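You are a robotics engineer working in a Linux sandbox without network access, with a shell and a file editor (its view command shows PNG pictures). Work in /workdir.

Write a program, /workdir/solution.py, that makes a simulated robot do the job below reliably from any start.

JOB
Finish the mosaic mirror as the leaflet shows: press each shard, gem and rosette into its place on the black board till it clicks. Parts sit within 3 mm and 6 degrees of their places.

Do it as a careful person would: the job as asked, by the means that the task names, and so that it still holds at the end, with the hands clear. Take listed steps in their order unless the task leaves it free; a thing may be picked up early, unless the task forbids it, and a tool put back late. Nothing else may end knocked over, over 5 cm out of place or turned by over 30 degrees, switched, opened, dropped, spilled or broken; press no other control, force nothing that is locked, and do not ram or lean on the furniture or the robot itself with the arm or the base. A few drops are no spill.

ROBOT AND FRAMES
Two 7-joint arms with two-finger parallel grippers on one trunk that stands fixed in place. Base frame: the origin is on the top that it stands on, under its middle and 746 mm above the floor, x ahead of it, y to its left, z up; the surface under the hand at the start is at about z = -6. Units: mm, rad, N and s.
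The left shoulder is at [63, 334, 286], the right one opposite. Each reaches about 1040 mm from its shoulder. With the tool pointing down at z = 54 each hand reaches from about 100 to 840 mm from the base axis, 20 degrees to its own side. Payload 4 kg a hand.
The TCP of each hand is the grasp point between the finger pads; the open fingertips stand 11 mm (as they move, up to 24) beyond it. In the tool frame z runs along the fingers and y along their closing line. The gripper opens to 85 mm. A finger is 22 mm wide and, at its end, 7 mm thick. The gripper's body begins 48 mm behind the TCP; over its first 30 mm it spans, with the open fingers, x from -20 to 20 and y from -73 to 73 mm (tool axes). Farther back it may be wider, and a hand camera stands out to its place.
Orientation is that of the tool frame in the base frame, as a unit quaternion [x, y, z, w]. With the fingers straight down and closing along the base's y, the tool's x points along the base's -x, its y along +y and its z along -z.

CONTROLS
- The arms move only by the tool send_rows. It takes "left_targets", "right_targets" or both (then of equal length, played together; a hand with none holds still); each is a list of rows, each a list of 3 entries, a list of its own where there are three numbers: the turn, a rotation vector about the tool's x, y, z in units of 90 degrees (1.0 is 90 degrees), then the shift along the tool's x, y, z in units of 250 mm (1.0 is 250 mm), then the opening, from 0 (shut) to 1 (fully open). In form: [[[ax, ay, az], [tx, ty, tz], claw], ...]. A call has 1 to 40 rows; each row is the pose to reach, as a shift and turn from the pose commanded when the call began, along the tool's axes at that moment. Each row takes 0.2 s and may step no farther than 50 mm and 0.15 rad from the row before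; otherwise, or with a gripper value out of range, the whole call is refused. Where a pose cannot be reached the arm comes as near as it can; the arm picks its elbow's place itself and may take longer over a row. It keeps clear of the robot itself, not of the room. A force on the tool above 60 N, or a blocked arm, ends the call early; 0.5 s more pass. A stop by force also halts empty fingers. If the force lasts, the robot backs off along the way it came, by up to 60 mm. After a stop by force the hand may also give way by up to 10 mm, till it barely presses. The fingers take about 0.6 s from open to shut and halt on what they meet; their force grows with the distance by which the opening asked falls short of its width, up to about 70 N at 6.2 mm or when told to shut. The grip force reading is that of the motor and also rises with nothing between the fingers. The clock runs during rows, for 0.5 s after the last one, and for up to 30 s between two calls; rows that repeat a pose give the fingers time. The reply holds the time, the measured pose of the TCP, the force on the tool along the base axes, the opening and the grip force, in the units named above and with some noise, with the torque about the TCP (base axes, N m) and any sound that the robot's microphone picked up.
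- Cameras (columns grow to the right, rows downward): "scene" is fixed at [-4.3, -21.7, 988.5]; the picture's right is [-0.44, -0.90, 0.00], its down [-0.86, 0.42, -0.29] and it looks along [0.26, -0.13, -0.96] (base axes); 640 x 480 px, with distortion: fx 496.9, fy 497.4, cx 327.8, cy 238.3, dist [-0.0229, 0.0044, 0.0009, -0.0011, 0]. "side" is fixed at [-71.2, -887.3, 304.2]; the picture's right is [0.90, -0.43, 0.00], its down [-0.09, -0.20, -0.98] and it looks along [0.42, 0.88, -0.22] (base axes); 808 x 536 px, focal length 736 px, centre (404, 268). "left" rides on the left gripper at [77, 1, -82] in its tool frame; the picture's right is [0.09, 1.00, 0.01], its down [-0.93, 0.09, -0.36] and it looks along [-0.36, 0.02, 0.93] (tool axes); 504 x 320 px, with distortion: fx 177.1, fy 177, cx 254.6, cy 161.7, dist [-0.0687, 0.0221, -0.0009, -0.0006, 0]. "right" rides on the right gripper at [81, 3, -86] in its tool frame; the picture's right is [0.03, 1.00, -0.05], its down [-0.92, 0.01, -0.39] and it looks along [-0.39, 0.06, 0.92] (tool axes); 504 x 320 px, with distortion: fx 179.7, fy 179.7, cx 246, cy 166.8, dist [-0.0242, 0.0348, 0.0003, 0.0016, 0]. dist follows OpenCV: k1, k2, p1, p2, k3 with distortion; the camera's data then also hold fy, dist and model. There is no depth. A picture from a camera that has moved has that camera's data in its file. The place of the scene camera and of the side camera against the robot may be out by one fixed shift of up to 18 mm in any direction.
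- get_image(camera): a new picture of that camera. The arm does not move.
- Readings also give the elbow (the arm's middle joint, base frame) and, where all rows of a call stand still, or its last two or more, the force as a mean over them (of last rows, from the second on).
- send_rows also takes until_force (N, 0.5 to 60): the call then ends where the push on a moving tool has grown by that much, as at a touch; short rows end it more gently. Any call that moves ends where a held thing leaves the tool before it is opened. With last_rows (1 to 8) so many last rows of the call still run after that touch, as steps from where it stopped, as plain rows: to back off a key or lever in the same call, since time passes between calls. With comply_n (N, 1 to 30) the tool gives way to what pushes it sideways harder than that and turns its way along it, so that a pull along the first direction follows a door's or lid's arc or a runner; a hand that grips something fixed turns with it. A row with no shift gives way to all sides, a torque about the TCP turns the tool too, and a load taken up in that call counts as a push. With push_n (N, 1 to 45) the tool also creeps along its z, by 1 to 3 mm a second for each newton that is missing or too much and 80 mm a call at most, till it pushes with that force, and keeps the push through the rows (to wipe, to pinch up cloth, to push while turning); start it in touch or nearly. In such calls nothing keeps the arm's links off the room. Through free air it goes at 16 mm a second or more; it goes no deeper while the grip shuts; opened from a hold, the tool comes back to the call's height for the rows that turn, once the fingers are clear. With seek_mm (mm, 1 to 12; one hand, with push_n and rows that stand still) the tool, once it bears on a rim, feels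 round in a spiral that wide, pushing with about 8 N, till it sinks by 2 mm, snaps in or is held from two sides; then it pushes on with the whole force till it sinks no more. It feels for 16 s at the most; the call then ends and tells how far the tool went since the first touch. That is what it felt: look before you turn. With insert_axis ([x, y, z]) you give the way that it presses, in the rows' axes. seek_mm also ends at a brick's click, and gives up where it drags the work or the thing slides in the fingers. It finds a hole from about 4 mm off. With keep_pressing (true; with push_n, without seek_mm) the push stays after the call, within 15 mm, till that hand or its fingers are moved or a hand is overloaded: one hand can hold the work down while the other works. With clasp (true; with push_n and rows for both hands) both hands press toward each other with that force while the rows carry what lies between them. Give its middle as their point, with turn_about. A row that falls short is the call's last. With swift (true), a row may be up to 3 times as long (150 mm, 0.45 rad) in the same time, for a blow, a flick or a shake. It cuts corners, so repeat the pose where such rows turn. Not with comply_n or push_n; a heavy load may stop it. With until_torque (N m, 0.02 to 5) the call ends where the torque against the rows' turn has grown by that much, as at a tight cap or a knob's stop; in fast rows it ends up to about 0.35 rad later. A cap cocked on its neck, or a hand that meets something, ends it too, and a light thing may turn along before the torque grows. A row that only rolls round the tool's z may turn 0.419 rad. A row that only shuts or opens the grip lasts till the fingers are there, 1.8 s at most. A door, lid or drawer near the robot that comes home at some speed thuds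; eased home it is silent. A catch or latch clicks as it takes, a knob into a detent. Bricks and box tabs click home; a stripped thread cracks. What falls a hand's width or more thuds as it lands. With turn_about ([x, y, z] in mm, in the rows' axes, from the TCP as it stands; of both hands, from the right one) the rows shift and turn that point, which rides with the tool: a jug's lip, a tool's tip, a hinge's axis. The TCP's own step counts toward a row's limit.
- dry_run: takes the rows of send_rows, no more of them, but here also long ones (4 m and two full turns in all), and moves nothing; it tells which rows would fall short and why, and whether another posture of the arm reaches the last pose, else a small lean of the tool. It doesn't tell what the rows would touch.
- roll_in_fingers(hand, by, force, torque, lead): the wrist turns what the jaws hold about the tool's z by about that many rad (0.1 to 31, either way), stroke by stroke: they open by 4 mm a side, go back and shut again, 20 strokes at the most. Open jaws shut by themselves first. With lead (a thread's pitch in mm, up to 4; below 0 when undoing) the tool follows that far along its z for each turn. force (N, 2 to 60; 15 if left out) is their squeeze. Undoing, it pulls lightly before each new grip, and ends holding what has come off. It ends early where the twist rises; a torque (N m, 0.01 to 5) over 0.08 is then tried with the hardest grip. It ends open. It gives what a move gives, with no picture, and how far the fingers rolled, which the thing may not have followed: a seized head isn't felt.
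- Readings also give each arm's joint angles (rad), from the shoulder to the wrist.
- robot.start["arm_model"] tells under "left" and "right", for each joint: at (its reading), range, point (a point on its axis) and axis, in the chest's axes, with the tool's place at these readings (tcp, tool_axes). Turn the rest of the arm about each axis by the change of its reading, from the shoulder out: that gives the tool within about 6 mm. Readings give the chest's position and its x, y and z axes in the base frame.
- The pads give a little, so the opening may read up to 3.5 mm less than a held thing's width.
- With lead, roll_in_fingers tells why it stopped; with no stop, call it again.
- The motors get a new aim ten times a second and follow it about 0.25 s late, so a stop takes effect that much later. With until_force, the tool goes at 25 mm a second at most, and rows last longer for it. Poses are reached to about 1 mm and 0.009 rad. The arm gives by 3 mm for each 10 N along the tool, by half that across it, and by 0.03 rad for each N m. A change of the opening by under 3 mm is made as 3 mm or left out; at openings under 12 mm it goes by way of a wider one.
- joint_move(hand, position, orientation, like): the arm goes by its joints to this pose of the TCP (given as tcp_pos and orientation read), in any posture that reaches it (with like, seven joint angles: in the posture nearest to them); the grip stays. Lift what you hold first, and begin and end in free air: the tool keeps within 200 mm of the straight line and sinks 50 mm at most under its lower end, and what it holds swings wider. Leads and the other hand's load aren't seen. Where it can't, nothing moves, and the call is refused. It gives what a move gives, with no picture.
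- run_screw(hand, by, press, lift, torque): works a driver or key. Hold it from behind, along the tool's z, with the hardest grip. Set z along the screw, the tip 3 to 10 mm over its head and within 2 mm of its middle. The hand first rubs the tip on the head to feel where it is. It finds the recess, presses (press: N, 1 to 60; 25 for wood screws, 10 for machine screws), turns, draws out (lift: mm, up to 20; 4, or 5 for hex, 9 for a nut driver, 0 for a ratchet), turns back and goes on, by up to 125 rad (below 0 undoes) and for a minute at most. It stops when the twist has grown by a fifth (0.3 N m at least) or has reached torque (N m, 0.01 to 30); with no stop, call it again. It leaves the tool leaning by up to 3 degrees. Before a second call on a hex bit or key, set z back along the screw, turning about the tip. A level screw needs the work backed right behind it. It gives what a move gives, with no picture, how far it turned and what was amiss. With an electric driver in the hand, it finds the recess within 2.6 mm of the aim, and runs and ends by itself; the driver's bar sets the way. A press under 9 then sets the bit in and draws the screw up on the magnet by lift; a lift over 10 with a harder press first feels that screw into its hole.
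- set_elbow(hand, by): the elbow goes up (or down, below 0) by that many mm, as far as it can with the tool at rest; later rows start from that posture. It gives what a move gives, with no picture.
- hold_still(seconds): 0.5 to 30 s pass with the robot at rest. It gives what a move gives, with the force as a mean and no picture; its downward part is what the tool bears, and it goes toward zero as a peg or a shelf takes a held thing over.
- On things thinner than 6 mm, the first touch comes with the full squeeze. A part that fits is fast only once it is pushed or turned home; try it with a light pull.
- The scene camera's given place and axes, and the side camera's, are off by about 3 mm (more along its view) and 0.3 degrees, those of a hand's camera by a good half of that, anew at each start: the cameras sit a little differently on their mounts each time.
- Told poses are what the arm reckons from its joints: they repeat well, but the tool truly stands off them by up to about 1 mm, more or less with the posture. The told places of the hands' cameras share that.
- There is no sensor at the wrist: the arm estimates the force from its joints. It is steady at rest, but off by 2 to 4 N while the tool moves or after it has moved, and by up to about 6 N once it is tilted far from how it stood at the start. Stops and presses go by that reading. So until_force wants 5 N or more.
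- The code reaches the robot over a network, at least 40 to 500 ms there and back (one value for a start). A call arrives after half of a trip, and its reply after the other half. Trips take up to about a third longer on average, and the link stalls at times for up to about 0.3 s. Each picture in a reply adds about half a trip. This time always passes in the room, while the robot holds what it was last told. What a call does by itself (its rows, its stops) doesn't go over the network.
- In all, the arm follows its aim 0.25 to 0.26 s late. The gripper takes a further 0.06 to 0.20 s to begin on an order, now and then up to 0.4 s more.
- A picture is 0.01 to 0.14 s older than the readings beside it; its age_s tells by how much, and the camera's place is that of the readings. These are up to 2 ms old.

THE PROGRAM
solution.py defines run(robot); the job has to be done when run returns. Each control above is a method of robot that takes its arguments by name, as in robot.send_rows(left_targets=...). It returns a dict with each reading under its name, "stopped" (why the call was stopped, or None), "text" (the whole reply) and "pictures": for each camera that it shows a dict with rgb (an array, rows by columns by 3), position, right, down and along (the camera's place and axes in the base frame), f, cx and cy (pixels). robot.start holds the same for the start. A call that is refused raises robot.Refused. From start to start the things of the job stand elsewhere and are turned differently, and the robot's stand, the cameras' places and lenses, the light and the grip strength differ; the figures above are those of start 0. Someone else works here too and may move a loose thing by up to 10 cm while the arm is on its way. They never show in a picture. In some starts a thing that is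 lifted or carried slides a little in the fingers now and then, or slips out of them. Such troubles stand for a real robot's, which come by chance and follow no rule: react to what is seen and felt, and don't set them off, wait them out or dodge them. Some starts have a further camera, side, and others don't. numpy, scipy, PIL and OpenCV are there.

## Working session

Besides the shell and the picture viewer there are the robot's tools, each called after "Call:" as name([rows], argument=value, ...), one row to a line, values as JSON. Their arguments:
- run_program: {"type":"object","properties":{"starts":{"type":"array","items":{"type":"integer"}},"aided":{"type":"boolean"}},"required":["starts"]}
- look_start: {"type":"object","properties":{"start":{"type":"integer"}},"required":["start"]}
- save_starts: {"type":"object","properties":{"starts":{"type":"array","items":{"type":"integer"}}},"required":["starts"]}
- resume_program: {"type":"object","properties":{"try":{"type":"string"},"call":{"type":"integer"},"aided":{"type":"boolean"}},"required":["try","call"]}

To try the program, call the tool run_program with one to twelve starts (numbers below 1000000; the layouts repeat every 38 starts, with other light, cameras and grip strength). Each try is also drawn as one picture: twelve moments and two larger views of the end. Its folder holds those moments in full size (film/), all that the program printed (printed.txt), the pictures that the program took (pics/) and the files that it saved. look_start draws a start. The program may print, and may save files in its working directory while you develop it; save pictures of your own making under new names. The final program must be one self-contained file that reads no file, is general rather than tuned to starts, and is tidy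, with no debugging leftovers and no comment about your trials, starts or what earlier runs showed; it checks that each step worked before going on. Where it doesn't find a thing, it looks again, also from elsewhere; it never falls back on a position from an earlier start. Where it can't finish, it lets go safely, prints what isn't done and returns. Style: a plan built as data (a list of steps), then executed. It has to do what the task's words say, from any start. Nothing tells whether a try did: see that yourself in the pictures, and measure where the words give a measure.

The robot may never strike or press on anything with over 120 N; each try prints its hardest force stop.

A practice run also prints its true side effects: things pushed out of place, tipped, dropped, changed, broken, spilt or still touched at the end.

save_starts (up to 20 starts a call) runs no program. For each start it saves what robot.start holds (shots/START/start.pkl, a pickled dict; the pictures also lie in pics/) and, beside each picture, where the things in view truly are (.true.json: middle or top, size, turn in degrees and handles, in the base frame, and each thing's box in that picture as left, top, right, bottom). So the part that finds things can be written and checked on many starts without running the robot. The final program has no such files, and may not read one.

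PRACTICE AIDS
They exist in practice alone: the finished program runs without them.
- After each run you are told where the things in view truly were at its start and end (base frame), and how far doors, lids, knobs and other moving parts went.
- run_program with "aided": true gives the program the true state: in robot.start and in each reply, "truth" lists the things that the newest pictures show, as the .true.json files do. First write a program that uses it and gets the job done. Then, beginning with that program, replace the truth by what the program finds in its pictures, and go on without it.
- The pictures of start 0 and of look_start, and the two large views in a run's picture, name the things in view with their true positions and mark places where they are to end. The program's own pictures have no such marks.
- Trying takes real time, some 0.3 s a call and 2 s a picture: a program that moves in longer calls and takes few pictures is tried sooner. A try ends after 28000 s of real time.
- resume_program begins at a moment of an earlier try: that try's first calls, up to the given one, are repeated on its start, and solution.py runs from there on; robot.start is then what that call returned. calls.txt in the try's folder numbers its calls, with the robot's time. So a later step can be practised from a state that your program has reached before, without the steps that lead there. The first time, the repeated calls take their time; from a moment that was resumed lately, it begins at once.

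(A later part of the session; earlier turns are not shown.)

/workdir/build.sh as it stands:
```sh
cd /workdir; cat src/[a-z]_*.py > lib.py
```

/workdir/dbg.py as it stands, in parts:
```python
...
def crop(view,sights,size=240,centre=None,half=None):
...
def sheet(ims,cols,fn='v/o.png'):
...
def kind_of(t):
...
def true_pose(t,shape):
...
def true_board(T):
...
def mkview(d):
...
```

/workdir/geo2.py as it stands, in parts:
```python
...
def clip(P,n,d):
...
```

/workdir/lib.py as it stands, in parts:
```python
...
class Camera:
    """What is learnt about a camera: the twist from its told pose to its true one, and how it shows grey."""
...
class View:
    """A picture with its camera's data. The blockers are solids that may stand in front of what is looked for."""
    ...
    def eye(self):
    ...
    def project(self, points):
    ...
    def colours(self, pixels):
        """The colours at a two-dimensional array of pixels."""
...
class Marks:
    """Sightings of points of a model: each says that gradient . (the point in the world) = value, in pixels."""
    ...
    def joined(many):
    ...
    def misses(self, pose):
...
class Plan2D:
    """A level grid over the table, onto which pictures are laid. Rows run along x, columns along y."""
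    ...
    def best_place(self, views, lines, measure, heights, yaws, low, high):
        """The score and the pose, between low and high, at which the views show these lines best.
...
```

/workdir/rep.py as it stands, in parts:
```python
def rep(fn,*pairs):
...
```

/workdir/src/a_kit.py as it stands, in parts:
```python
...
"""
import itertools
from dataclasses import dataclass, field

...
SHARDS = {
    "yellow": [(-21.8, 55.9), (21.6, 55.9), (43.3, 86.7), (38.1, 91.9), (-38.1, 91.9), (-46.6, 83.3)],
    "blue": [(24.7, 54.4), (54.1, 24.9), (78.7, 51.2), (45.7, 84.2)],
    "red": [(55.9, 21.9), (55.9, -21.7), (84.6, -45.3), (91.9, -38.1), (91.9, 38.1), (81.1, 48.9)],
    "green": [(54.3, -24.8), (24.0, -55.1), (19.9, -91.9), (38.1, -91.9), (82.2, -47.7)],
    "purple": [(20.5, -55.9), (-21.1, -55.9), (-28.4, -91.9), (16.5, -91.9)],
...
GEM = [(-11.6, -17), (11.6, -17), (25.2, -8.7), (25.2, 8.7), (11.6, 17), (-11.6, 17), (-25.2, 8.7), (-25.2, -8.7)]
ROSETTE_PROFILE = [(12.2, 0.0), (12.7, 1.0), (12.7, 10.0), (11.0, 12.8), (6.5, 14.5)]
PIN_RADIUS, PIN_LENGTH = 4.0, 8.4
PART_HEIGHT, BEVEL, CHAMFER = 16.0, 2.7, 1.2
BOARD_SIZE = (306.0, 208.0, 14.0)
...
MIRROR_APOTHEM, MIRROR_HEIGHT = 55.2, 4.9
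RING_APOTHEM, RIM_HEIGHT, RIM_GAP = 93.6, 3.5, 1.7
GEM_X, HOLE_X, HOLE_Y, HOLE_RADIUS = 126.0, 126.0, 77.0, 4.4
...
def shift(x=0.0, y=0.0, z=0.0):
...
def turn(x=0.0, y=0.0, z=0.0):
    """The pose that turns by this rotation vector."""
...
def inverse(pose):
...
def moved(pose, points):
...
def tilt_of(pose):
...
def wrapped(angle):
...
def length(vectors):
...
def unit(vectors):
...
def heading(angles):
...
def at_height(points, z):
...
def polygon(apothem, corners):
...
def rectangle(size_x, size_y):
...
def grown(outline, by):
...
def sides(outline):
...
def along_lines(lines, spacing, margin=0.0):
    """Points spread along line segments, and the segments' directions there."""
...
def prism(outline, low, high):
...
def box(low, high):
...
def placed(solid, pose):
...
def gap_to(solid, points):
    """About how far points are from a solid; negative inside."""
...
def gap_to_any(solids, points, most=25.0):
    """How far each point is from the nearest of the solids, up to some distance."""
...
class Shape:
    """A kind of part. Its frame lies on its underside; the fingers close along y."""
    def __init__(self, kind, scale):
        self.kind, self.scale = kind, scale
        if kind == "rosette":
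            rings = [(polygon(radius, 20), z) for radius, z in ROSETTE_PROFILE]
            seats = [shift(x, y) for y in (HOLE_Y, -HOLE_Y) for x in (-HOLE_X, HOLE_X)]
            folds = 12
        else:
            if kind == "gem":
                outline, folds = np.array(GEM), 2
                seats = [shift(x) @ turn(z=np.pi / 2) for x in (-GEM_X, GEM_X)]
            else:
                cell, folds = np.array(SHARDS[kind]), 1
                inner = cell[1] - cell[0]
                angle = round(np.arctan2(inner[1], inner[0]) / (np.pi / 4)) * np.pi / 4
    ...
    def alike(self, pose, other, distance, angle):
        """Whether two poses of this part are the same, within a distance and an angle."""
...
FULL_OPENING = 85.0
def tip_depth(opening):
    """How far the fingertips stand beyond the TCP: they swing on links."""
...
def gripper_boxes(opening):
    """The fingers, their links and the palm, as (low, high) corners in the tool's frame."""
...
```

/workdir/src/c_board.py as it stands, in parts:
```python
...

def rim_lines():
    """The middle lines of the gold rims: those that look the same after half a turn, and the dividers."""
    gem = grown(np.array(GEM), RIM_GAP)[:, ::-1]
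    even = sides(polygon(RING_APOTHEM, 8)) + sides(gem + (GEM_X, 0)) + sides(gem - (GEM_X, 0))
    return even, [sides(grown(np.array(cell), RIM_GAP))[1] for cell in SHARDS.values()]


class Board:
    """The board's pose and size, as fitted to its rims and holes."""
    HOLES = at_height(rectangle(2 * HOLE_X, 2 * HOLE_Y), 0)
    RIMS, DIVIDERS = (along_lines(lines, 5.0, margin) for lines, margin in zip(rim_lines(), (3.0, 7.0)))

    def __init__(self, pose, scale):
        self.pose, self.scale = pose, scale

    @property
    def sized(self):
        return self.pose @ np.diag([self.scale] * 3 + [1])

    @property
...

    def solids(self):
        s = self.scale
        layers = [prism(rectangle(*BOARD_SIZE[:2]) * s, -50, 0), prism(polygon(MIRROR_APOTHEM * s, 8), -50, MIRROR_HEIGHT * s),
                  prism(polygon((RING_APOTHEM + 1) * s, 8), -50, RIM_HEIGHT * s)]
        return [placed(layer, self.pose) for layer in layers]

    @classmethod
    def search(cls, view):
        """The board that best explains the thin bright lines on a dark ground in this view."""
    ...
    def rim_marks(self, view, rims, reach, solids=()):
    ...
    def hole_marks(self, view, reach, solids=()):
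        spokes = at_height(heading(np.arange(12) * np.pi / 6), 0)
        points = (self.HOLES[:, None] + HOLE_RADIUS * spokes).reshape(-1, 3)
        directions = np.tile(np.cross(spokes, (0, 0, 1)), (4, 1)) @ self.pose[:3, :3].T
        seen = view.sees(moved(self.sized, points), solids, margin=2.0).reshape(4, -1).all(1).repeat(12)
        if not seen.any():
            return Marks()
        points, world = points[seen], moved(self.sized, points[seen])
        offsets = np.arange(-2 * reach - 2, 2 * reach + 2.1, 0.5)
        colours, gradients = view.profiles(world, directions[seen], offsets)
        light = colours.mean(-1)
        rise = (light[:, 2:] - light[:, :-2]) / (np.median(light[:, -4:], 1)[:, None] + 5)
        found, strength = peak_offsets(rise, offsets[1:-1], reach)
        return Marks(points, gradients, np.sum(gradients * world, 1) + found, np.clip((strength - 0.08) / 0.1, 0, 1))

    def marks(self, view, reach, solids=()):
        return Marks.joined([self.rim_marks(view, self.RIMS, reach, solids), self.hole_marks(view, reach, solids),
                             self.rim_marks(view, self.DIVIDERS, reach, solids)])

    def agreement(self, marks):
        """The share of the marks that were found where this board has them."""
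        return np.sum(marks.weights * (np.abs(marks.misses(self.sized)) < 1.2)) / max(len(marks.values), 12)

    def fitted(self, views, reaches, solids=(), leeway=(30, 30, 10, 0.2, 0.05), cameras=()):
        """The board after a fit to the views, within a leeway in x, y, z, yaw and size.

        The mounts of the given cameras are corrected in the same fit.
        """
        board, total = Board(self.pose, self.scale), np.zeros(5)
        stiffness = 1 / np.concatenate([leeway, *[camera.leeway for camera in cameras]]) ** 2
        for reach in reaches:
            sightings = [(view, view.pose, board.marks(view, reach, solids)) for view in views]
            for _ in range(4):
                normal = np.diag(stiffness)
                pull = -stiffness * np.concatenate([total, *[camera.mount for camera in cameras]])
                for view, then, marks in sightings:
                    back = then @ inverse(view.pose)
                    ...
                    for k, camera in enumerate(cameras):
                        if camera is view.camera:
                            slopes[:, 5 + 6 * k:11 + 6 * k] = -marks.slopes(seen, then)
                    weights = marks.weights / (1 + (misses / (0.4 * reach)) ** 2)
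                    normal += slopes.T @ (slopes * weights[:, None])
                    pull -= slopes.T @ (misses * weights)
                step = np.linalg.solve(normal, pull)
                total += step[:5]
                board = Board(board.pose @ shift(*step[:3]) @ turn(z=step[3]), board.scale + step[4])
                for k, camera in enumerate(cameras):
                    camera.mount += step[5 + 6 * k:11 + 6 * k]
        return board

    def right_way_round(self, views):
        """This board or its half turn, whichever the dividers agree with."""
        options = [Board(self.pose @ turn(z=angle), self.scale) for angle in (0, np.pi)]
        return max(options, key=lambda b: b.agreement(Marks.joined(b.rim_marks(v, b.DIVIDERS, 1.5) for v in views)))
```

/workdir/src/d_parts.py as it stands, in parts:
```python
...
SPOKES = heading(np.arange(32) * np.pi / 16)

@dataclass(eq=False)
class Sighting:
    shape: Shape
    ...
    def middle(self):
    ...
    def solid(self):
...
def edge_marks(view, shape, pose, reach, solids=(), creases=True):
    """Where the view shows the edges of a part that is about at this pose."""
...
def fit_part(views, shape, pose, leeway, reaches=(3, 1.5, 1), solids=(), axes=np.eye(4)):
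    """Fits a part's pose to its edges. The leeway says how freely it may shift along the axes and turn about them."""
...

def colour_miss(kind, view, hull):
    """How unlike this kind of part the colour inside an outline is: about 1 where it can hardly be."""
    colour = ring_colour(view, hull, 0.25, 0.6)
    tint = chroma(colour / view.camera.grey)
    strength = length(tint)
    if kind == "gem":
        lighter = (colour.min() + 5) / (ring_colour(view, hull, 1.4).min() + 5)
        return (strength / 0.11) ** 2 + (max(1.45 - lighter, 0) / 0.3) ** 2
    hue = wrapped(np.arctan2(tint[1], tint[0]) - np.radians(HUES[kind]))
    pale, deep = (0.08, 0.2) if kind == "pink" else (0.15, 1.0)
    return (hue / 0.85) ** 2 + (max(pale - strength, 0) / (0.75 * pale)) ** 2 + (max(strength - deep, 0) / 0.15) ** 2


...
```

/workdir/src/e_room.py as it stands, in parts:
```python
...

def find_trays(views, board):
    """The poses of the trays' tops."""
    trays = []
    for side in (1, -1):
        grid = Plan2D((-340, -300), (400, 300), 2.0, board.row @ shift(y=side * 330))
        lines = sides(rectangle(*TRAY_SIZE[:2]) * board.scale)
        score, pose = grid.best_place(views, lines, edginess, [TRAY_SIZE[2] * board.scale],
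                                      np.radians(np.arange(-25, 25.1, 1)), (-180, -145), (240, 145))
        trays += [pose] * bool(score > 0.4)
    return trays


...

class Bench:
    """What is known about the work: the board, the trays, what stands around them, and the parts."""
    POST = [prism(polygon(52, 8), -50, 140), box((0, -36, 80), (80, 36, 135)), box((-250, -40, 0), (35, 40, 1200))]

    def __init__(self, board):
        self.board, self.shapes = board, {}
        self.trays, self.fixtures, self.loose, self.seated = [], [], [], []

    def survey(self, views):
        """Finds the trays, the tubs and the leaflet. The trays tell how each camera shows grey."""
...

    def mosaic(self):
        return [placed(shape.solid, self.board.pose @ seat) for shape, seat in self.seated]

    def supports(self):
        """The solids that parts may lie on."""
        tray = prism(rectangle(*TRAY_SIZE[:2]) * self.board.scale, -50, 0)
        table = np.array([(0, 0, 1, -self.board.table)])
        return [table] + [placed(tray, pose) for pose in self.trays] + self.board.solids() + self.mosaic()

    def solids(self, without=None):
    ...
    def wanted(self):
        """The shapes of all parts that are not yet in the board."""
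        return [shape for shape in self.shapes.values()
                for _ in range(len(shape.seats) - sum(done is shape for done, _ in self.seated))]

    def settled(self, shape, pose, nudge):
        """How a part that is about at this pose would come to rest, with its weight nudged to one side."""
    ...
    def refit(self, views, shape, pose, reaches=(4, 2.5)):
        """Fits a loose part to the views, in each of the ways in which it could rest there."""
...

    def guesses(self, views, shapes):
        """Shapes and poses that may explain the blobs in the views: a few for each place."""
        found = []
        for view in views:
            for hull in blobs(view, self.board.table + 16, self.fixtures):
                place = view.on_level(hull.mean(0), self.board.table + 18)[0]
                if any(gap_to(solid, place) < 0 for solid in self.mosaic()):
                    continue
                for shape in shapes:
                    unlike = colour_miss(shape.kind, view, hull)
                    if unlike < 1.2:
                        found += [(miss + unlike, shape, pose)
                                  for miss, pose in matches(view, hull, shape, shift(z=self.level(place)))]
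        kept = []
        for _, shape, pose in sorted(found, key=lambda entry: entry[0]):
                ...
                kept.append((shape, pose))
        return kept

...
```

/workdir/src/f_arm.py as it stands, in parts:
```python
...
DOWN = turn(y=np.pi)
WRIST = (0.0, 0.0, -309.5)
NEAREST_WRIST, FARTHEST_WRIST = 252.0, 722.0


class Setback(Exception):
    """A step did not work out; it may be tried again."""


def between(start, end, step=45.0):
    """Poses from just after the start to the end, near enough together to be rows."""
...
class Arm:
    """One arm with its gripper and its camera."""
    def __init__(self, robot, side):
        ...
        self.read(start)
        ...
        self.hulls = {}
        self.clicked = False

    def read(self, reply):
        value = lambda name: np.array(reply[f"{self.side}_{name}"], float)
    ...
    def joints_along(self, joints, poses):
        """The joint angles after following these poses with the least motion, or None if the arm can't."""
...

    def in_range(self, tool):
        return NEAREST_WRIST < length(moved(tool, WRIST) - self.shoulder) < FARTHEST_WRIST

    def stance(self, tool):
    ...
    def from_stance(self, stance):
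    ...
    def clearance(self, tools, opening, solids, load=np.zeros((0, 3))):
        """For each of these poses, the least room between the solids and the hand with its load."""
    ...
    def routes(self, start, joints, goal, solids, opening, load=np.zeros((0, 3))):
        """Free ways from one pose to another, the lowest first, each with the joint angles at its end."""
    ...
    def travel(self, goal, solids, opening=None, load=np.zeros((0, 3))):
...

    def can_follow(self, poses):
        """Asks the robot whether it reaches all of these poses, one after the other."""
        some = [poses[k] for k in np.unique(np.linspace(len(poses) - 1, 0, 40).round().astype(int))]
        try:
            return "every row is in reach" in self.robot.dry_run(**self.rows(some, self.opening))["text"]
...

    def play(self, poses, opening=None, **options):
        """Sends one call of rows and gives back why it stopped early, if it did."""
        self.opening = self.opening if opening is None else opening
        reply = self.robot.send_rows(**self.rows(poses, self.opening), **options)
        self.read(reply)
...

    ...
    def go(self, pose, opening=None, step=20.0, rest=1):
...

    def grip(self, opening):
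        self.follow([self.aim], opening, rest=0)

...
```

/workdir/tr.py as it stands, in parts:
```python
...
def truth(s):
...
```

Call:
resume_program(try="005_start3", call=188, aided=true)

```text
start 3: the program ran to its end; ended at 305 s after 28 calls; force stops 0; side effects: none; picture: runs/010_start3/film.png
truly, at the start (base frame, mm): black mirror board middle [347.0, -131.0, 9.0], turned -94.0 degrees; blue shard middle [374.0, -306.0, 21.0], turned 124.0 degrees; yellow shard middle [284.0, 213.0, 20.0], turned 18.0 degrees; pink shard middle [392.0, 185.0, 20.0], turned -55.0 degrees; teal shard middle [217.0, -454.0, 20.0], turned -91.0 degrees; orange shard middle [142.0, -428.0, 7.0], turned -50.0 degrees; purple shard middle [401.0, 53.0, 20.0], turned -170.0 degrees; green shard middle [366.0, -466.0, 20.0], turned 1.0 degrees; red shard middle [283.0, 80.0, 20.0], turned 78.0 degrees; white gem middle [489.0, 112.0, 20.0], turned -137.0 degrees; white gem middle [436.0, -435.0, 20.0], turned -115.0 degrees; gold rosette middle [487.0, 214.0, 15.0], turned 168.0 degrees; gold rosette middle [448.0, -333.0, 15.0], turned 49.0 degrees; gold rosette middle [476.0, 56.0, 15.0], turned 160.0 degrees; gold rosette middle [437.0, -493.0, 15.0], turned -35.0 degrees; mirror leaflet middle [630.0, -168.0, 132.0], turned -92.0 degrees
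truly, at the end (base frame, mm): black mirror board middle [347.0, -132.0, 9.0], turned -94.0 degrees; blue shard middle [373.0, -306.0, 21.0], turned 125.0 degrees; yellow shard middle [163.0, 19.0, 7.0], turned 28.0 degrees; pink shard middle [390.0, -75.0, 23.0], turned -95.0 degrees; teal shard middle [217.0, -454.0, 20.0], turned -91.0 degrees; orange shard middle [142.0, -428.0, 7.0], turned -50.0 degrees; purple shard middle [260.0, -121.0, 23.0], turned -95.0 degrees; green shard middle [366.0, -466.0, 20.0], turned 1.0 degrees; red shard middle [331.0, -206.0, 23.0], turned -94.0 degrees; white gem middle [345.0, -3.0, 23.0], turned -95.0 degrees; white gem middle [436.0, -435.0, 20.0], turned -115.0 degrees; gold rosette middle [266.0, 3.0, 17.0], turned 151.0 degrees; gold rosette middle [448.0, -334.0, 15.0], turned 49.0 degrees; gold rosette middle [423.0, -9.0, 17.0], turned 142.0 degrees; gold rosette middle [437.0, -493.0, 15.0], turned -35.0 degrees; first shard tray middle [376.0, 143.0, 5.0], turned -94.0 degrees
(2, 1, 21) 261.4 [263.5, 2.3, 55.3] [-1.3, -0.1, -0.1] None None
(0, 0, 0) 265.8 [266.1, 2.8, 45.6] [-0.6, 0.7, 2.2] snap stopped in row 3 (left hand): it sank and bears again, or is held from two sides; the commanded pose is now the measured one
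{'left_mean force': [-0.8, 2.01, 7.85], 'right_mean force': [-0.28, 2.34, -1.04], 'the left tool went since the first touch': [2.2, 0.4, -8.3], 'heard': 'snap', 'stopped in row 3 (left hand)': 'it sank and bears again, or is held from two sides; the commanded pose is now the measured one'}
(0, 0, 0) 267.4 [266.1, 2.7, 45.6] [-0.9, -0.1, 1.3] None None
(0, 0, -45) 268.8 [266.2, 2.5, 90.7] [-0.6, -0.2, -0.5] None None
[284.0, 213.0, 20.0] 18.0 0 [[376.0, 143.0, 5.0]]
[0.5, 0.7, 7.8]
[-0.1, 3.7, 10.4] None
[282.0, 173.0, 20.0] 18.0 0 [[376.0, 143.0, 5.0]]
[164.0, 59.0, 7.0] 28.0 0 [[376.0, 143.0, 5.0]]
[-0.5, 2.0, 6.9]
[0.8, 1.5, 5.8] None
[163.0, 19.0, 7.0] 28.0 0 [[376.0, 143.0, 5.0]]
```

```bash
cd /workdir && cat > t10.py <<'EOF'
from dbg import *; from tr import *
L=pickle.load(open('runs/005_start3/log.pkl','rb')); sh=Shape('rosette',1.0175); ims=[]
T=sorted([t for t in truth(3) if 'rosette' in t['name'] and t['centre'][1]>0],key=lambda t:t['centre'][1])
vs=[mkview(d) for t,d,_,_ in L if t.startswith('hover') and 'ros' in t]
for i,v in enumerate(vs):
    P=true_pose(T[i//2],sh); P=fit_part([v],sh,P,(9,9,.01,1e-4,1e-4,1e-4)).pose
    u=v.project(moved(P,sh.vertices)); ims.append(crop(v,[],300,(u.min(0)+u.max(0))/2,np.ptp(u,axis=0).max()*.65))
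    a=np.arange(144)*2*np.pi/144; o=[]
    for r,z in [(12.7,5),(12.7,10),(11,12.8),(9,13.7),(7,14.3)]:
        c=v.colours(v.project(moved(P,at_height(heading(a)*r,z)))[None])[0].mean(-1); c=np.log(c+10)
        if z<12: c=(c-np.convolve(np.tile(c,3),np.ones(13)/13,'same')[144:288])*np.clip(heading(a)@unit(moved(inverse(P),v.eye)[:2]),0,1)
        F=np.fft.rfft(c)/72; k=7+np.abs(F[7:30]).argmax(); o.append(f'k{k} {abs(F[12]):.3f} {-np.degrees(np.angle(F[12]))/12:5.1f}')
    print(o)
sheet(ims,4)
EOF
python t10.py
```

```text
['k14 0.006 -10.8', 'k11 0.009  -1.8', 'k13 0.016  -2.5', 'k8 0.011  -9.8', 'k8 0.005  -9.9']
['k14 0.004  14.3', 'k11 0.015  -2.1', 'k13 0.031  -2.3', 'k8 0.012  -8.2', 'k9 0.005  -9.4']
['k12 0.007  -7.6', 'k12 0.011  -0.7', 'k8 0.037   1.0', 'k8 0.006  -5.3', 'k8 0.002 -11.0']
['k11 0.007  -6.9', 'k12 0.014  -2.7', 'k14 0.036  -0.8', 'k9 0.009  -9.5', 'k9 0.004 -10.9']
```

View /workdir/v/o.png

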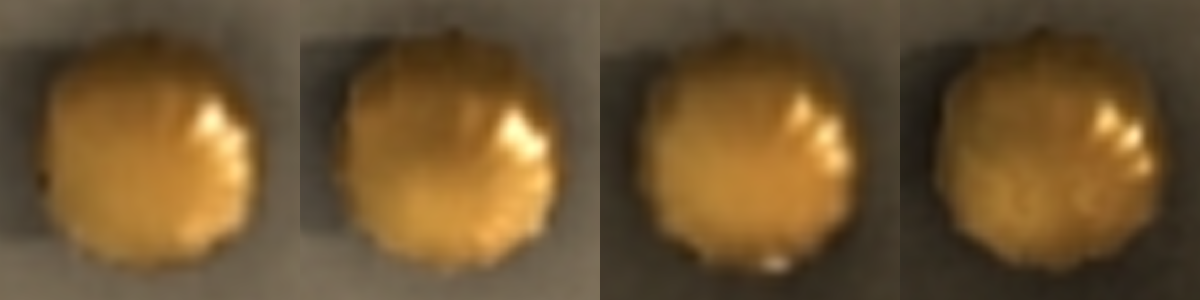

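```bash
cd /workdir && python - <<'EOF'
from rep import rep
import os
os.rename('src/c_board.py','src/d_board.py'); os.rename('src/d_parts.py','src/c_parts.py')
rep('src/d_board.py',
'''    """The board's pose and size, as fitted to its rims and holes."""''','''    """The board's pose and size, and the parts that sit in it, as (shape, seat) pairs."""''',
'''    def __init__(self, pose, scale):
        self.pose, self.scale = pose, scale
''','''    def __init__(self, pose, scale, seated=()):
        self.pose, self.scale, self.seated = pose, scale, list(seated)
''',
'''    def solids(self):
        s = self.scale
        layers = [prism(rectangle(*BOARD_SIZE[:2]) * s, -50, 0), prism(polygon(MIRROR_APOTHEM * s, 8), -50, MIRROR_HEIGHT * s),
                  prism(polygon((RING_APOTHEM + 1) * s, 8), -50, RIM_HEIGHT * s)]
        return [placed(layer, self.pose) for layer in layers]
''','''    def mosaic(self):
        return [placed(shape.solid, self.pose @ seat) for shape, seat in self.seated]

    def solids(self):
        layers = [(rectangle(*BOARD_SIZE[:2]), 0), (polygon(MIRROR_APOTHEM, 8), MIRROR_HEIGHT)]
        layers += [(grown(outline, 1), RIM_HEIGHT) for outline in RIM_OUTLINES]
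        layers.append((rectangle(36, 30) + (0, BOARD_SIZE[1] / 2 + 9), 0))
        return [placed(prism(outline * self.scale, -50, z * self.scale), self.pose) for outline, z in layers] + self.mosaic()
''',
'''def rim_lines():
    """The middle lines of the gold rims: those that look the same after half a turn, and the dividers."""
    gem = grown(np.array(GEM), RIM_GAP)[:, ::-1]
    even = sides(polygon(RING_APOTHEM, 8)) + sides(gem + (GEM_X, 0)) + sides(gem - (GEM_X, 0))
    return even, [sides(grown(np.array(cell), RIM_GAP))[1] for cell in SHARDS.values()]
''','''RIM_OUTLINES = [polygon(RING_APOTHEM, 8)] + [grown(np.array(GEM), RIM_GAP)[::-1, ::-1] + (x, 0) for x in (-GEM_X, GEM_X)]
''',
'''    RIMS, DIVIDERS = (along_lines(lines, 5.0, margin) for lines, margin in zip(rim_lines(), (3.0, 7.0)))
''','''    RIMS = along_lines([line for outline in RIM_OUTLINES for line in sides(outline)], 5.0, 3.0)
    DIVIDERS = along_lines([sides(grown(np.array(cell), RIM_GAP))[1] for cell in SHARDS.values()], 5.0, 7.0)
''',
'''    def marks(self, view, reach, solids=()):
        return Marks.joined([self.rim_marks(view, self.RIMS, reach, solids), self.hole_marks(view, reach, solids),
                             self.rim_marks(view, self.DIVIDERS, reach, solids)])

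    def agreement(self, marks):
        """The share of the marks that were found where this board has them."""
        return np.sum(marks.weights * (np.abs(marks.misses(self.sized)) < 1.2)) / max(len(marks.values), 12)
''','''    def marks(self, view, reach, solids=()):
        """Sightings of the gold rims, the holes and the seated parts."""
        mosaic = self.mosaic()
        found = [self.rim_marks(view, rims, reach, [*solids, *mosaic]) for rims in (self.RIMS, self.DIVIDERS)]
        found.append(self.hole_marks(view, reach, [*solids, *mosaic]))
        for k, (shape, seat) in enumerate(self.seated):
            edges = edge_marks(view, shape, self.pose @ seat, reach, [*solids, *mosaic[:k], *mosaic[k + 1:]], False)
            found.append(replace(edges, points=moved(seat, edges.points) / self.scale, weights=0.15 * edges.weights))
        return Marks.joined(found)

    def agreement(self, views, solids=()):
        """The share of the marks that the views show where this board has them."""
        marks = Marks.joined(self.marks(view, 2.5, solids) for view in views)
        return np.sum((marks.weights > 0.1) & (np.abs(marks.misses(self.sized)) < 1.8)) / max(len(marks.values), 30)
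''','np.clip((strength - 0.08) / 0.1, 0, 1))','3 * np.clip((strength - 0.08) / 0.1, 0, 1))',
'board, total = Board(self.pose, self.scale), np.zeros(5)','board, total = self, np.zeros(5)',
'board.scale + step[4])','board.scale + step[4], self.seated)',
'''        """This board or its half turn, whichever the dividers agree with."""
        options = [Board(self.pose @ turn(z=angle), self.scale) for angle in (0, np.pi)]
        return max(options, key=lambda b: b.agreement(Marks.joined(b.rim_marks(v, b.DIVIDERS, 1.5) for v in views)))
''','''        """This board or its half turn, whichever the views agree with."""
        options = [self, Board(self.pose @ turn(z=np.pi), self.scale, self.seated)]
        return max(options, key=lambda board: board.agreement(views))

    def slid(self, views, solids=(), reaches=(5, 3, 2, 1.5)):
        """The board after a fit in which it only slides on the table."""
        return self.fitted(views, reaches, solids, (5, 5, 1e-3, 0.02, 1e-6))
''')
rep('src/a_kit.py','import dataclass, field','import dataclass, field, replace','import itertools\n','import heapq\nimport itertools\nfrom contextlib import suppress\n')
rep('src/e_room.py','''self.trays, self.fixtures, self.loose, self.seated = [], [], [], []''','''self.trays, self.fixtures, self.loose = [], [], []''',
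'''    def mosaic(self):
        return [placed(shape.solid, self.board.pose @ seat) for shape, seat in self.seated]

''','',
'for done, _ in self.seated','for done, _ in self.board.seated','for solid in self.mosaic()','for solid in self.board.mosaic()',
'''def find_trays(''','''def find_moved_board(views, board, solids):
    """The board, found by its outline around where it was."""
    grid = Plan2D((-340, -340), (340, 340), 2.0, board.pose)
    _, pose = grid.best_place(views, sides(rectangle(*BOARD_SIZE[:2]) * board.scale), edginess, [0.0],
                              np.radians(np.arange(-60, 60, 1.5)), (-140, -140), (140, 140))
    return Board(pose, board.scale, board.seated).slid(views, solids)


def find_trays(''',
'''    def guesses(self''','''    def inspect(self, views, part):
        """Fits a part to close views, also turned by quarters, and tells whether it is still there."""
        shape, best = part.shape, self.refit(views, part.shape, part.pose, (7, 4, 2.5))
        if shape.pin:
            best.pose = best.pose @ turn(z=petal_angle(views, best))
        elif shape.radius < 36:
            turns = [shift(*shape.middle) @ turn(z=k * np.pi / 2) @ shift(*-shape.middle) for k in (1, 2, 3)]
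            best = max([best] + [self.refit(views, shape, best.pose @ quarter) for quarter in turns
                                 if not shape.alike(quarter, np.eye(4), 1, 0.1)], key=lambda option: option.score)
        if best.score > 0.45:
            part.pose, part.score = best.pose, best.score
        return best.score > 0.45

    def guesses(self''')
rep('src/c_parts.py','''def colour_miss(''','''def petal_angle(views, rosette):
    """The angle from a rosette's x axis to its nearest petal."""
    marks = Marks.joined(edge_marks(view, rosette.shape, rosette.pose, 1.2) for view in views)
    outward = np.sum(marks.gradients @ rosette.pose[:3, :2] * unit(marks.points[:, :2]), 1)
    bulges = -marks.weights * outward * np.clip(marks.misses(rosette.pose), -1.2, 1.2)
    return np.angle(np.sum(bulges * np.exp(1j * PETALS * np.arctan2(marks.points[:, 1], marks.points[:, 0])))) / PETALS


def colour_miss(''')
rep('src/a_kit.py','PIN_RADIUS, PIN_LENGTH = 4.0, 8.4','PETALS, PIN_RADIUS, PIN_LENGTH = 12, 4.0, 8.4','folds = 12','folds = PETALS','polygon(radius, 20)','polygon(radius, 32)')
rep('src/f_arm.py','''    def in_range(self, tool):
        return NEAREST_WRIST < length(moved(tool, WRIST) - self.shoulder) < FARTHEST_WRIST
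''','''    def strain(self, tools):
        """How awkward these poses are: 0 for an easy one, infinite for one out of range."""
        wrists = tools[..., :3, :3] @ WRIST + tools[..., :3, 3] - self.shoulder
        reach, lean = length(wrists), np.arccos(np.clip(-tools[..., 2, 2], -1, 1))
        spin = wrapped(np.arctan2(tools[..., 0, 1], -tools[..., 1, 1]) - np.arctan2(wrists[..., 1], wrists[..., 0]))
        strain = 2 * lean + 0.1 * np.abs(spin) + np.maximum(np.abs(spin) - 2.2, 0) * 3
        strain += np.maximum(285 - reach, 0) / 30 + np.maximum(reach - 660, 0) / 40
        return np.where((reach > NEAREST_WRIST) & (reach < FARTHEST_WRIST) & (lean < MOST_LEAN + 0.05), strain, np.inf)
''','NEAREST_WRIST, FARTHEST_WRIST = 252.0, 722.0','NEAREST_WRIST, FARTHEST_WRIST, MOST_LEAN = 252.0, 718.0, 0.95',
'''        self.clicked = False

''','''        self.clicked = self.parked = False
        self.column = placed(prism(polygon(52, 12), -50, 335), shift(*self.shoulder[:2]))

''',
'''        self.opening = self.opening if opening is None else opening
''','''        self.opening, self.parked = self.opening if opening is None else opening, False
''',
'''    def can_follow(self, poses):
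        """Asks the robot whether it reaches all of these poses, one after the other."""
        some = [poses[k] for k in np.unique(np.linspace(len(poses) - 1, 0, 40).round().astype(int))]
''','''    def can_follow(self, *legs):
        """Asks the robot whether it reaches all the poses of these legs, one after the other."""
        some = [leg[k] for leg in legs for k in np.unique(np.linspace(len(leg) - 1, 0, 40 // len(legs)).round().astype(int))]
''',
'''    def grip(self, opening):''','''    def seek(self):
        """Feels round for the seat that the held part has just missed."""
        self.play([self.aim] * 2, push_n=12, seek_mm=4, insert_axis=(-self.aim[2, :3]).tolist())

    def press(self, idle):
        """Pushes straight down, harder and harder, till something clicks, then eases off. Idle is the reading in free air."""
        for _ in range(10):
            push = self.force - idle
            if self.clicked or push[2] > HARDEST_PUSH - 2:
                break
            deeper = shift(*np.clip(push[:2] / 8, -1.5, 1.5), -min((HARDEST_PUSH - push[2]) / 3, 8))
            if self.play(between(self.aim, deeper @ self.aim, 3.0) + [deeper @ self.aim]):
                break
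        self.go(self.tool, step=8.0)

    def tug(self):
        """Pulls lightly and tells whether what the fingers hold is fast."""
        start, before = self.aim, self.tool[2, 3]
        self.go(shift(z=3) @ start, rest=2)
        fast = self.tool[2, 3] - before < 1.7
        self.go(start)
        return fast

    def park(self, solids):
        """Goes up and out of the other arm's and the scene camera's way, with the elbow straight over the shoulder."""
        if not self.parked:
            pose = self.from_stance([self.outward * PARK_BEARING, 262, 450, 0, 0, 0])
            self.travel(pose, solids, FULL_OPENING)
            if abs(wrapped(self.joints[2])) > 0.25:
                like = [-PARK_BEARING, -0.12, 0, self.joints[3], 0, self.joints[5], 0]
                self.read(self.robot.joint_move(hand=self.side, position=pose[:3, 3].tolist(), like=like,
                                                orientation=Rotation.from_matrix(pose[:3, :3]).as_quat().tolist()))
            self.parked = True

    def grip(self, opening):''',
'''

class Setback''','''PARK_BEARING, HARDEST_PUSH = 0.7, 52.0


class Setback''')
EOF
cat > src/g_plan.py <<'EOF'


# ---------------------------------------------------------------- choosing how to move a part

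CARRY_HEIGHT = 42.0
RELEASE_GAP = 3.5
DETOUR_COST = 5.0


@dataclass(order=True)
class Move:
    """A way to bring a part to a goal pose: "fit" it there, "lay" it down there, or "drag" it there."""
    cost: float
    action: str = field(compare=False)
    arm: Arm = field(compare=False)
    part: Sighting = field(compare=False)
    grip: np.ndarray = field(compare=False)
    goal: np.ndarray = field(compare=False)
    opening: float = field(compare=False, default=0.0)

    @property
    def pick(self):
        return self.part.pose @ self.grip

    @property
    def place(self):
        return self.goal @ self.grip

    @property
    def load(self):
        return moved(inverse(self.grip), self.part.shape.skin)


def grips(shape):
    """Poses of the tool in the part's frame at which the pads hold its sides, and what each costs."""
    pad = np.array([(x, 0, tip_depth(shape.width) - z) for x in np.linspace(-11, 11, 12) for z in range(30)])
    if shape.pin:
        yaws, slides, heights = np.arange(PETALS) * 2 * np.pi / PETALS, [0.0], [3.0]
    else:
        flats = [shape.outline[side * shape.outline[:, 1] > shape.width / 2 - 1, 0] for side in (1, -1)]
        ends = max(map(min, flats)) + 6, min(map(max, flats)) - 6
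        yaws, slides = (0, np.pi), np.unique(np.clip(shape.middle[0] + np.arange(-21, 22, 7), *ends))
        heights = [3.0, (RIM_HEIGHT if shape.kind == "gem" else MIRROR_HEIGHT) * shape.scale + 1.7]
    poses, costs = [], []
    for yaw, lean, slide, height in itertools.product(yaws, np.linspace(-MOST_LEAN, MOST_LEAN, 11), slides, heights):
        tool = turn(z=yaw) @ DOWN @ turn(y=lean)
        tool[2, 3] = height - moved(tool, pad)[:, 2].min()
        points = moved(tool, pad)
        tool[:2, 3] = (slide, 0) - points[points[:, 2] < shape.wall, :2].mean(0)
        poses.append(tool)
        costs.append(abs(slide - shape.middle[0]) / 10 + height / 10 + 4 * lean ** 2)
    return np.array(poses), np.array(costs)


class Planner:
    def __init__(self, bench, arms):
        self.bench, self.arms = bench, arms

    def obstacles(self, without=None):
        return self.bench.solids(without) + [arm.column for arm in self.arms]

    def hover(self, tool, load):
        """The pose, drawn back between the fingers' planes, at which the load clears all parts."""
        up = (0, 0, 1) - tool[2, 1] * tool[:3, 1]
        rise = max(self.bench.board.table + CARRY_HEIGHT - moved(tool, load)[:, 2].min(), 24)
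        return shift(*up * rise / up[2]) @ tool

    def pick_opening(self, move):
        """The opening with which the fingers get down beside the part, and a cost for how tight it is there."""
        solids, width = self.obstacles(move.part), move.part.shape.width
        way = between(self.hover(move.pick, move.load), move.pick, 8.0)
        if move.arm.clearance(move.pick, width, solids)[0] > 1.0:
            for gap, cost in ((7.0, 0.0), (4.5, 1.0), (2.5, 3.0)):
                room = move.arm.clearance(way, width + 2 * gap, solids).min()
                if room > 1.8:
                    return width + 2 * gap, cost + max(4 - room, 0) / 2
        return None, np.inf

    def free_spots(self, part, seat):
        """Level places with room all round for the part, handy for an arm that reaches its seat, with their costs."""
        bench, radius = self.bench, part.shape.radius
        points = at_height(np.mgrid[110:540:20, -460:461:20].reshape(2, -1).T, 0)
        points[:, 2] = bench.level(points)
        around = at_height(np.vstack([SPOKES[::2] * k for k in (0.3, 0.65, 1.0)]), 0)
        level = np.abs(bench.level(points[:, None] + (radius + 4) * around) - points[:, 2:]).max(1) < 0.5
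        room = gap_to_any(self.obstacles(part), points[:, None] + max(radius + 5, 42) * around + (0, 0, 6)).min(1)
        points = points[level & (room > 2) & (gap_to(bench.board.solids()[0], points) > 10)]
        wrists = np.vstack([points, seat[:3, 3]])[:, :2]
        unease = np.array([np.maximum(np.abs(length(wrists - arm.shoulder[:2]) - 480) - 180, 0) / 20 for arm in self.arms])
        costs = np.min(unease[:, :-1] + 3 * unease[:, -1:], 0) + length(points - seat[:3, 3]) / 300
        spots = []
        for k in np.argsort(costs):
            if len(spots) < 5 and all(length(points[k] - other) > 70 for _, other in spots):
                spots.append((costs[k] - costs.min(), points[k]))
        return spots

    def carries(self, part, goals):
        """The ways to carry a part to one of the goals, given as (cost, action, pose), the cheapest first."""
        poses, costs = grips(part.shape)
        places = np.array([pose for _, _, pose in goals])[:, None] @ poses
        lean = np.arccos(-poses[:, 2, 2].clip(-1, 1))
        extra = np.array([cost + 12 * lean ** 2 * (action == "fit") for cost, action, _ in goals])
        table = np.array([costs + extra + arm.strain(part.pose @ poses) + arm.strain(places) for arm in self.arms])
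        solids, picks, waiting = self.obstacles(part), {}, []
        for a, g, k in zip(*np.unravel_index(np.argsort(table, None)[:np.isfinite(table).sum()], table.shape)):
            while waiting and waiting[0].cost <= table[a, g, k]:
                yield heapq.heappop(waiting)
            move = Move(table[a, g, k], goals[g][1], self.arms[a], part, poses[k], goals[g][2])
            if (a, k) not in picks:
                picks[a, k] = self.pick_opening(move)
            opening, cost = picks[a, k]
            if opening and all(move.arm.clearance(move.place, part.shape.width + 2 * gap, solids)[0] > 1.0
                               for gap in (0, RELEASE_GAP)):
                heapq.heappush(waiting, replace(move, cost=move.cost + cost, opening=opening))
        yield from sorted(waiting)

    def touches(self, part):
        """Poses of the tool, in the part's frame, at which the shut fingertips rest on its middle."""
        tips = np.array([(x, 0, tip_depth(0)) for x in (-11, 11)])
        top = part.middle + (0, 0, np.min(-part.solid[:, 3:] .T[0][part.solid[:, 2] > 0.1] / part.solid[part.solid[:, 2] > 0.1, 2]))
        return tips, top
EOF
python - <<'EOF'
s=open('/workdir/src/g_plan.py').read()
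s=s[:s.index('    def touches(')]+'''    def touches(self, part, action, goal):
        """The ways to rest the shut fingertips on a part's middle and go with it to a goal, the cheapest first."""
        facing = part.solid[part.solid[:, 2] > 0.1]
        top = part.middle + (0, 0, np.min(-(facing[:, :3] @ part.middle + facing[:, 3]) / facing[:, 2]))
        moves, solids = [], self.obstacles(part)
        for arm, yaw, lean in itertools.product(self.arms, np.arange(12) * np.pi / 6, (0, 0.3, 0.55, 0.8)):
            tool = shift(*top) @ turn(z=yaw) @ DOWN @ turn(y=lean) @ shift(11.0 * (lean > 0), 0, -tip_depth(0))
            move = Move(0.0, action, arm, part, inverse(part.pose) @ tool, goal)
            moves.append(replace(move, cost=arm.strain(move.pick) + arm.strain(move.place)))
        return (move for move in sorted(moves)
                if move.cost < np.inf and move.arm.clearance([move.pick, move.place], 0, solids).min() > 1.0)

    def drags(self, part):
        """The ways to drag a part that the fingers can't get round to where they can."""
        poses, costs = grips(part.shape)
        solids, skin, goals = self.obstacles(part), moved(part.pose, part.shape.skin), []
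        for distance, direction in itertools.product((20, 40, 65, 95), SPOKES[::2]):
            way = skin + at_height(np.linspace(0, distance, 8)[:, None, None] * direction, 2.0)
            gaps, there = gap_to_any(solids, way).min(1), replace(part, pose=shift(*distance * direction) @ part.pose)
            if gaps.min() < min(gaps[0], 1.0) - 0.5 or there.middle[0] < 60:
                continue
            sunk = abs(self.bench.settled(part.shape, there.pose, 6 * direction)[2, 3] - there.pose[2, 3])
            after = Planner(self.bench.with_part(part, there), self.arms)
            table = np.array([costs + arm.strain(there.pose @ poses) for arm in self.arms])
            ease = min(table[a, k] + after.pick_opening(Move(0.0, "lay", self.arms[a], there, poses[k], there.pose))[1]
                       for a, k in zip(*np.unravel_index(np.argsort(table, None)[:6], table.shape)))
            goals.append((ease + distance / 40 + sunk / 4, there.pose))
        for cost, goal in sorted(goals, key=lambda entry: entry[0]):
            if cost < np.inf:
                yield from itertools.islice(self.touches(part, "drag", goal), 4)

    def moves(self, parts, seat):
        """The ways to bring one of these parts nearer to the seat, the best first. What lies in the way goes first."""
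        cell = placed(parts[0].shape.solid, seat)
        in_the_way = [part for part in self.bench.loose if gap_to(cell[:-2], moved(part.pose, part.shape.skin)).min() < 3]
        offers = []
        for part in in_the_way or parts:
            goals = [(length(part.middle - seat[:3, 3]) / 150, "fit", seat @ symmetry)
                     for symmetry in part.shape.symmetries if part in parts]
            if not (goals and part.shape.pin):
                base = DETOUR_COST + length(part.middle - seat[:3, 3]) / 150
                goals += [(base + cost, "lay", shift(*spot) @ shift(z=part.shape.pin) @ turn(z=k * np.pi / 4))
                          for cost, spot in self.free_spots(part, seat) for k in range(8)]
            offers += [self.carries(part, goals)] * bool(goals)
        yield from itertools.islice(heapq.merge(*offers), 60)
        for part in in_the_way or parts:
            yield from itertools.islice(self.drags(part), 30)

    def legs(self, move):
        """The whole way of a move, from where the arm stands, or None if there is none."""
        arm = move.arm
        over_part, over_goal = self.hover(move.pick, move.load), self.hover(move.place, move.load)
        for there, joints in itertools.islice(arm.routes(arm.aim, arm.joints, over_part, self.obstacles(), move.opening), 1):
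            down = between(over_part, move.pick)
            if move.action in ("drag", "press"):
                return [there, down + between(move.pick, move.place)]
            for across, _ in arm.routes(over_part, joints, over_goal, self.obstacles(move.part), move.opening, move.load):
                return [there + down, across + between(over_goal, move.place)]
        return None
'''
open('/workdir/src/g_plan.py','w').write(s)
import sys; sys.path.insert(0,'/workdir')
from rep import rep
rep('/workdir/src/e_room.py','''class Bench:''','''@dataclass
class Bench:''','''
    def __init__(self, board):
        self.board, self.shapes = board, {}
        self.trays, self.fixtures, self.loose = [], [], []
''','''    board: Board
    shapes: dict = field(default_factory=dict)
    trays: list = field(default_factory=list)
    fixtures: list = field(default_factory=list)
    loose: list = field(default_factory=list)

    def with_part(self, old, new):
        return replace(self, loose=[new if part is old else part for part in self.loose])
''')
EOF
sh build.sh; cat > t11.py <<'EOF'
from dbg import *; from tr import *
D={}
for s in range(38):
    st=start(s); T=truth(s); b=true_board(T)
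    class R: start=st
    arms=[Arm(R,h) for h in('left','right')]; bl=arms[0].solids()+arms[1].solids()
    sv=View(st['pictures']['scene'],Camera((12,12,12,.005,.005,.005)),bl)
    if s in(2,5,6,10,11,17,18,37):
        V,b=survey(s); vs=[V[k] for k in(0,1,2,3,7,8,9)]
    else:
        c=Board.search(sv); sv.camera.mount[:3]=sv.told[:3,:3].T@((b.pose-c.pose)[:3,3]*(1,1,0))
        b.fitted([sv],(4,3,2,1.5),leeway=[1e-4]*5,cameras=[sv.camera]); vs=[sv]+[View(st['pictures'][a.side],a.camera,[placed(box(*x),a.tool) for x in gripper_boxes(85)]) for a in arms]
    B=Bench(b); B.survey(vs)
    for t in T:
        k=kind_of(t)
        if k:
            sh=B.shapes[k]; P=true_pose(t,sh)
            P=min((B.settled(sh,P,n) for n in [np.zeros(2),*(5*SPOKES[::4])]),key=lambda Q:abs(np.degrees(tilt_of(Q))-t['tilt'])+abs(Q[2,3]-P[2,3])) if t['tilt']>2 else shift(z=min([b.table,b.table+12.4*b.scale],key=lambda z:abs(z-P[2,3]))-P[2,3])@P
            B.loose.append(Sighting(sh,P,1))
    print(s,len(B.trays),len(B.fixtures),len(B.loose),end=' | '); D[s]=B
pickle.dump(D,open('benches.pkl','wb'))
EOF
python t11.py
cat > t12.py <<'EOF'
from dbg import *; from tr import *
import sys,time
D=pickle.load(open('benches.pkl','rb'))
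for s in map(int,sys.argv[1:]):
    st=start(s); B=D[s]; t0=time.time()
    class R: start=st
    arms=[Arm(R,h) for h in('left','right')]
    def park(a): a.aim=a.from_stance([a.outward*.7,262,450,0,0,0]); a.joints=a.joints_along(np.array([-.7,-.12,0,1.51,0,1.75,0]),[a.aim])
    for a in arms: park(a)
    pl=Planner(B,arms); o=[]
    for k,i in [(k,0) for k in 'teal pink yellow blue red green purple orange gem'.split()]+[('gem',1)]+[('rosette',i) for i in range(4)]:
        sh=B.shapes[k]
        for att in range(4):
            parts=[p for p in B.loose if p.shape is sh]
            if not parts: break
            m=None
            for n,mv in enumerate(pl.moves(parts,B.board.pose@sh.seats[i])):
                L=pl.legs(mv)
                if L:
                    L=L[0]+L[1]+between(mv.place,pl.hover(mv.place,mv.load)); q=mv.arm.joints_along(mv.arm.joints,L)
                    if q is not None: m=mv; break
            if m is None: o.append(f'!!NONE {k} {parts[0].middle.round()}'); B.loose.remove(parts[0]); break
            for a in arms:
                if a is not m.arm: park(a)
            m.arm.aim,m.arm.joints=L[-1],q
            lean=np.arccos(-m.grip[2,2])
            if m.action!='fit' or lean>.25 or n>2 or m.opening<sh.width+6: o.append(f'{k}:{m.action}/{m.arm.side[0]} l{lean:.1f} n{n} c{m.cost:.0f}'+(' tight' if 0<m.opening<sh.width+6 else ''))
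            if m.action=='fit': B.loose.remove(m.part); B.board.seated.append((sh,sh.seats[i])); break
            m.part.pose=B.settled(m.part.shape,m.goal,np.zeros(2))
    print(s,f'{time.time()-t0:.0f}s','; '.join(o),flush=True)
EOF
export OMP_NUM_THREADS=1; python t12.py $(seq 0 18) > o1.txt 2>&1 & python t12.py $(seq 19 37) > o2.txt 2>&1; wait; cat o1.txt o2.txt
```

```text
Traceback (most recent call last):
  File "/workdir/t12.py", line 3, in <module>
    D=pickle.load(open('benches.pkl','rb'))
                  ~~~~^^^^^^^^^^^^^^^^^^^^
FileNotFoundError: [Errno 2] No such file or directory: 'benches.pkl'
Traceback (most recent call last):
  File "/workdir/t12.py", line 3, in <module>
    D=pickle.load(open('benches.pkl','rb'))
                  ~~~~^^^^^^^^^^^^^^^^^^^^
FileNotFoundError: [Errno 2] No such file or directory: 'benches.pkl'Traceback (most recent call last):
  File "/workdir/t11.py", line 18, in <module>
    P=min((B.settled(sh,P,n) for n in [np.zeros(2),*(5*SPOKES[::4])]),key=lambda Q:abs(np.degrees(tilt_of(Q))-t['tilt'])+abs(Q[2,3]-P[2,3])) if t['tilt']>2 else shift(z=min([b.table,b.table+12.4*b.scale],key=lambda z:abs(z-P[2,3]))-P[2,3])@P
      ~~~^^^^^^^^^^^^^^^^^^^^^^^^^^^^^^^^^^^^^^^^^^^^^^^^^^^^^^^^^^^^^^^^^^^^^^^^^^^^^^^^^^^^^^^^^^^^^^^^^^^^^^^^^^^^^^^^^^^^^^^^^^^^^^^^^^^
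  File "/workdir/t11.py", line 18, in <genexpr>
    P=min((B.settled(sh,P,n) for n in [np.zeros(2),*(5*SPOKES[::4])]),key=lambda Q:abs(np.degrees(tilt_of(Q))-t['tilt'])+abs(Q[2,3]-P[2,3])) if t['tilt']>2 else shift(z=min([b.table,b.table+12.4*b.scale],key=lambda z:abs(z-P[2,3]))-P[2,3])@P
           ~~~~~~~~~^^^^^^^^
  File "/workdir/lib.py", line 854, in settled
    floor = self.level(np.tile(centre, (len(points), 1)) if in_hole else points)
  File "/workdir/lib.py", line 840, in level
    for solid in self.supports()[1:]], 0)
                 ~~~~~~~~~~~~~^^
  File "/workdir/lib.py", line 832, in supports
    return [table] + [placed(tray, pose) for pose in self.trays] + self.board.solids() + self.mosaic()
                                                                                         ^^^^^^^^^^^
AttributeError: 'Bench' object has no attribute 'mosaic'
```

```bash
cd /workdir && sed -i 's/ + self.board.solids() + self.mosaic()/ + self.board.solids()/' src/e_room.py && sh build.sh && python t11.py && export OMP_NUM_THREADS=1 && (python t12.py $(seq 0 18) > o1.txt 2>&1 & python t12.py $(seq 19 37) > o2.txt 2>&1; wait; echo; cat o1.txt o2.txt)
```

```text
0 2 5 14 | 1 2 5 14 | 2 2 5 14 | 3 2 5 14 | 4 2 5 14 | 5 2 5 14 | 6 2 5 14 | 7 2 5 14 | 8 2 5 14 | 9 2 5 14 | 10 2 5 14 | 11 2 5 14 | 12 2 3 14 | 13 2 5 14 | 14 2 5 14 | 15 2 5 14 | 16 2 3 14 | 17 2 5 14 | 18 2 5 14 | 19 2 5 14 | 20 2 5 14 | 21 2 5 14 | 22 2 5 14 | 23 1 5 14 | 24 2 5 14 | 25 2 5 14 | 26 2 5 14 | 27 2 5 14 | 28 2 5 14 | 29 2 5 14 | 30 2 5 14 | 31 2 5 14 | 32 2 5 14 | 33 2 5 14 | 34 2 5 14 | 35 2 5 14 | 36 2 5 14 | 37 2 5 14 | 
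0 3s teal:lay/r l0.9 n0 c20; rosette:fit/r l0.4 n0 c7
1 12s yellow:drag/r l0.0 n60 c0; green:fit/l l0.4 n0 c7
2 2s 
3 4s orange:lay/r l0.6 n16 c12
4 2s 
5 3s pink:lay/l l0.6 n0 c12; green:drag/l l0.3 n0 c1; gem:fit/r l0.0 n0 c6 tight
6 3s teal:fit/r l0.4 n0 c8; yellow:drag/l l0.0 n0 c0; blue:fit/r l0.4 n0 c7; orange:fit/r l0.6 n0 c12
7 5s orange:lay/l l0.8 n8 c15; orange:fit/l l0.2 n12 c5; gem:drag/r l0.0 n0 c0
8 3s pink:drag/l l0.0 n0 c1
9 2s 
10 2s blue:fit/l l0.4 n0 c8; green:fit/l l0.4 n0 c9
11 2s 
12 2s 
13 4s red:fit/r l0.2 n21 c7
14 3s pink:drag/r l0.0 n0 c0; red:lay/l l0.9 n0 c19
15 2s 
16 2s 
17 2s 
18 3s red:drag/l l0.5 n0 c7; red:fit/l l0.4 n0 c8
19 3s red:lay/l l0.4 n0 c12; red:fit/l l0.2 n3 c4; green:lay/r l0.0 n0 c8; orange:fit/r l0.6 n0 c11; rosette:fit/r l0.4 n0 c7
20 2s red:fit/r l0.4 n0 c9
21 2s 
22 7s pink:fit/r l0.4 n0 c8; red:drag/r l0.0 n60 c1
23 2s 
24 2s pink:fit/r l0.6 n0 c12
25 3s teal:lay/r l0.2 n0 c9; rosette:fit/l l0.2 n3 c5
26 2s 
27 9s red:drag/r l0.0 n60 c0
28 2s teal:fit/r l0.4 n0 c8; green:fit/r l0.4 n0 c9
29 2s green:lay/r l0.8 n0 c16
30 2s orange:fit/l l0.4 n0 c7
31 3s red:fit/r l0.4 n0 c10; green:drag/r l0.0 n0 c0
32 2s orange:lay/r l0.6 n0 c13; rosette:fit/r l0.6 n0 c10
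33 9s yellow:fit/r l0.0 n0 c7 tight; red:drag/r l0.3 n60 c0; green:fit/r l0.4 n0 c8
34 3s yellow:drag/r l0.0 n0 c0
35 8s orange:drag/l l0.8 n60 c5; orange:lay/r l0.4 n0 c11
36 2s 
37 3s teal:lay/l l0.6 n0 c12; yellow:fit/r l0.4 n0 c7; red:lay/l l0.8 n2 c16
```

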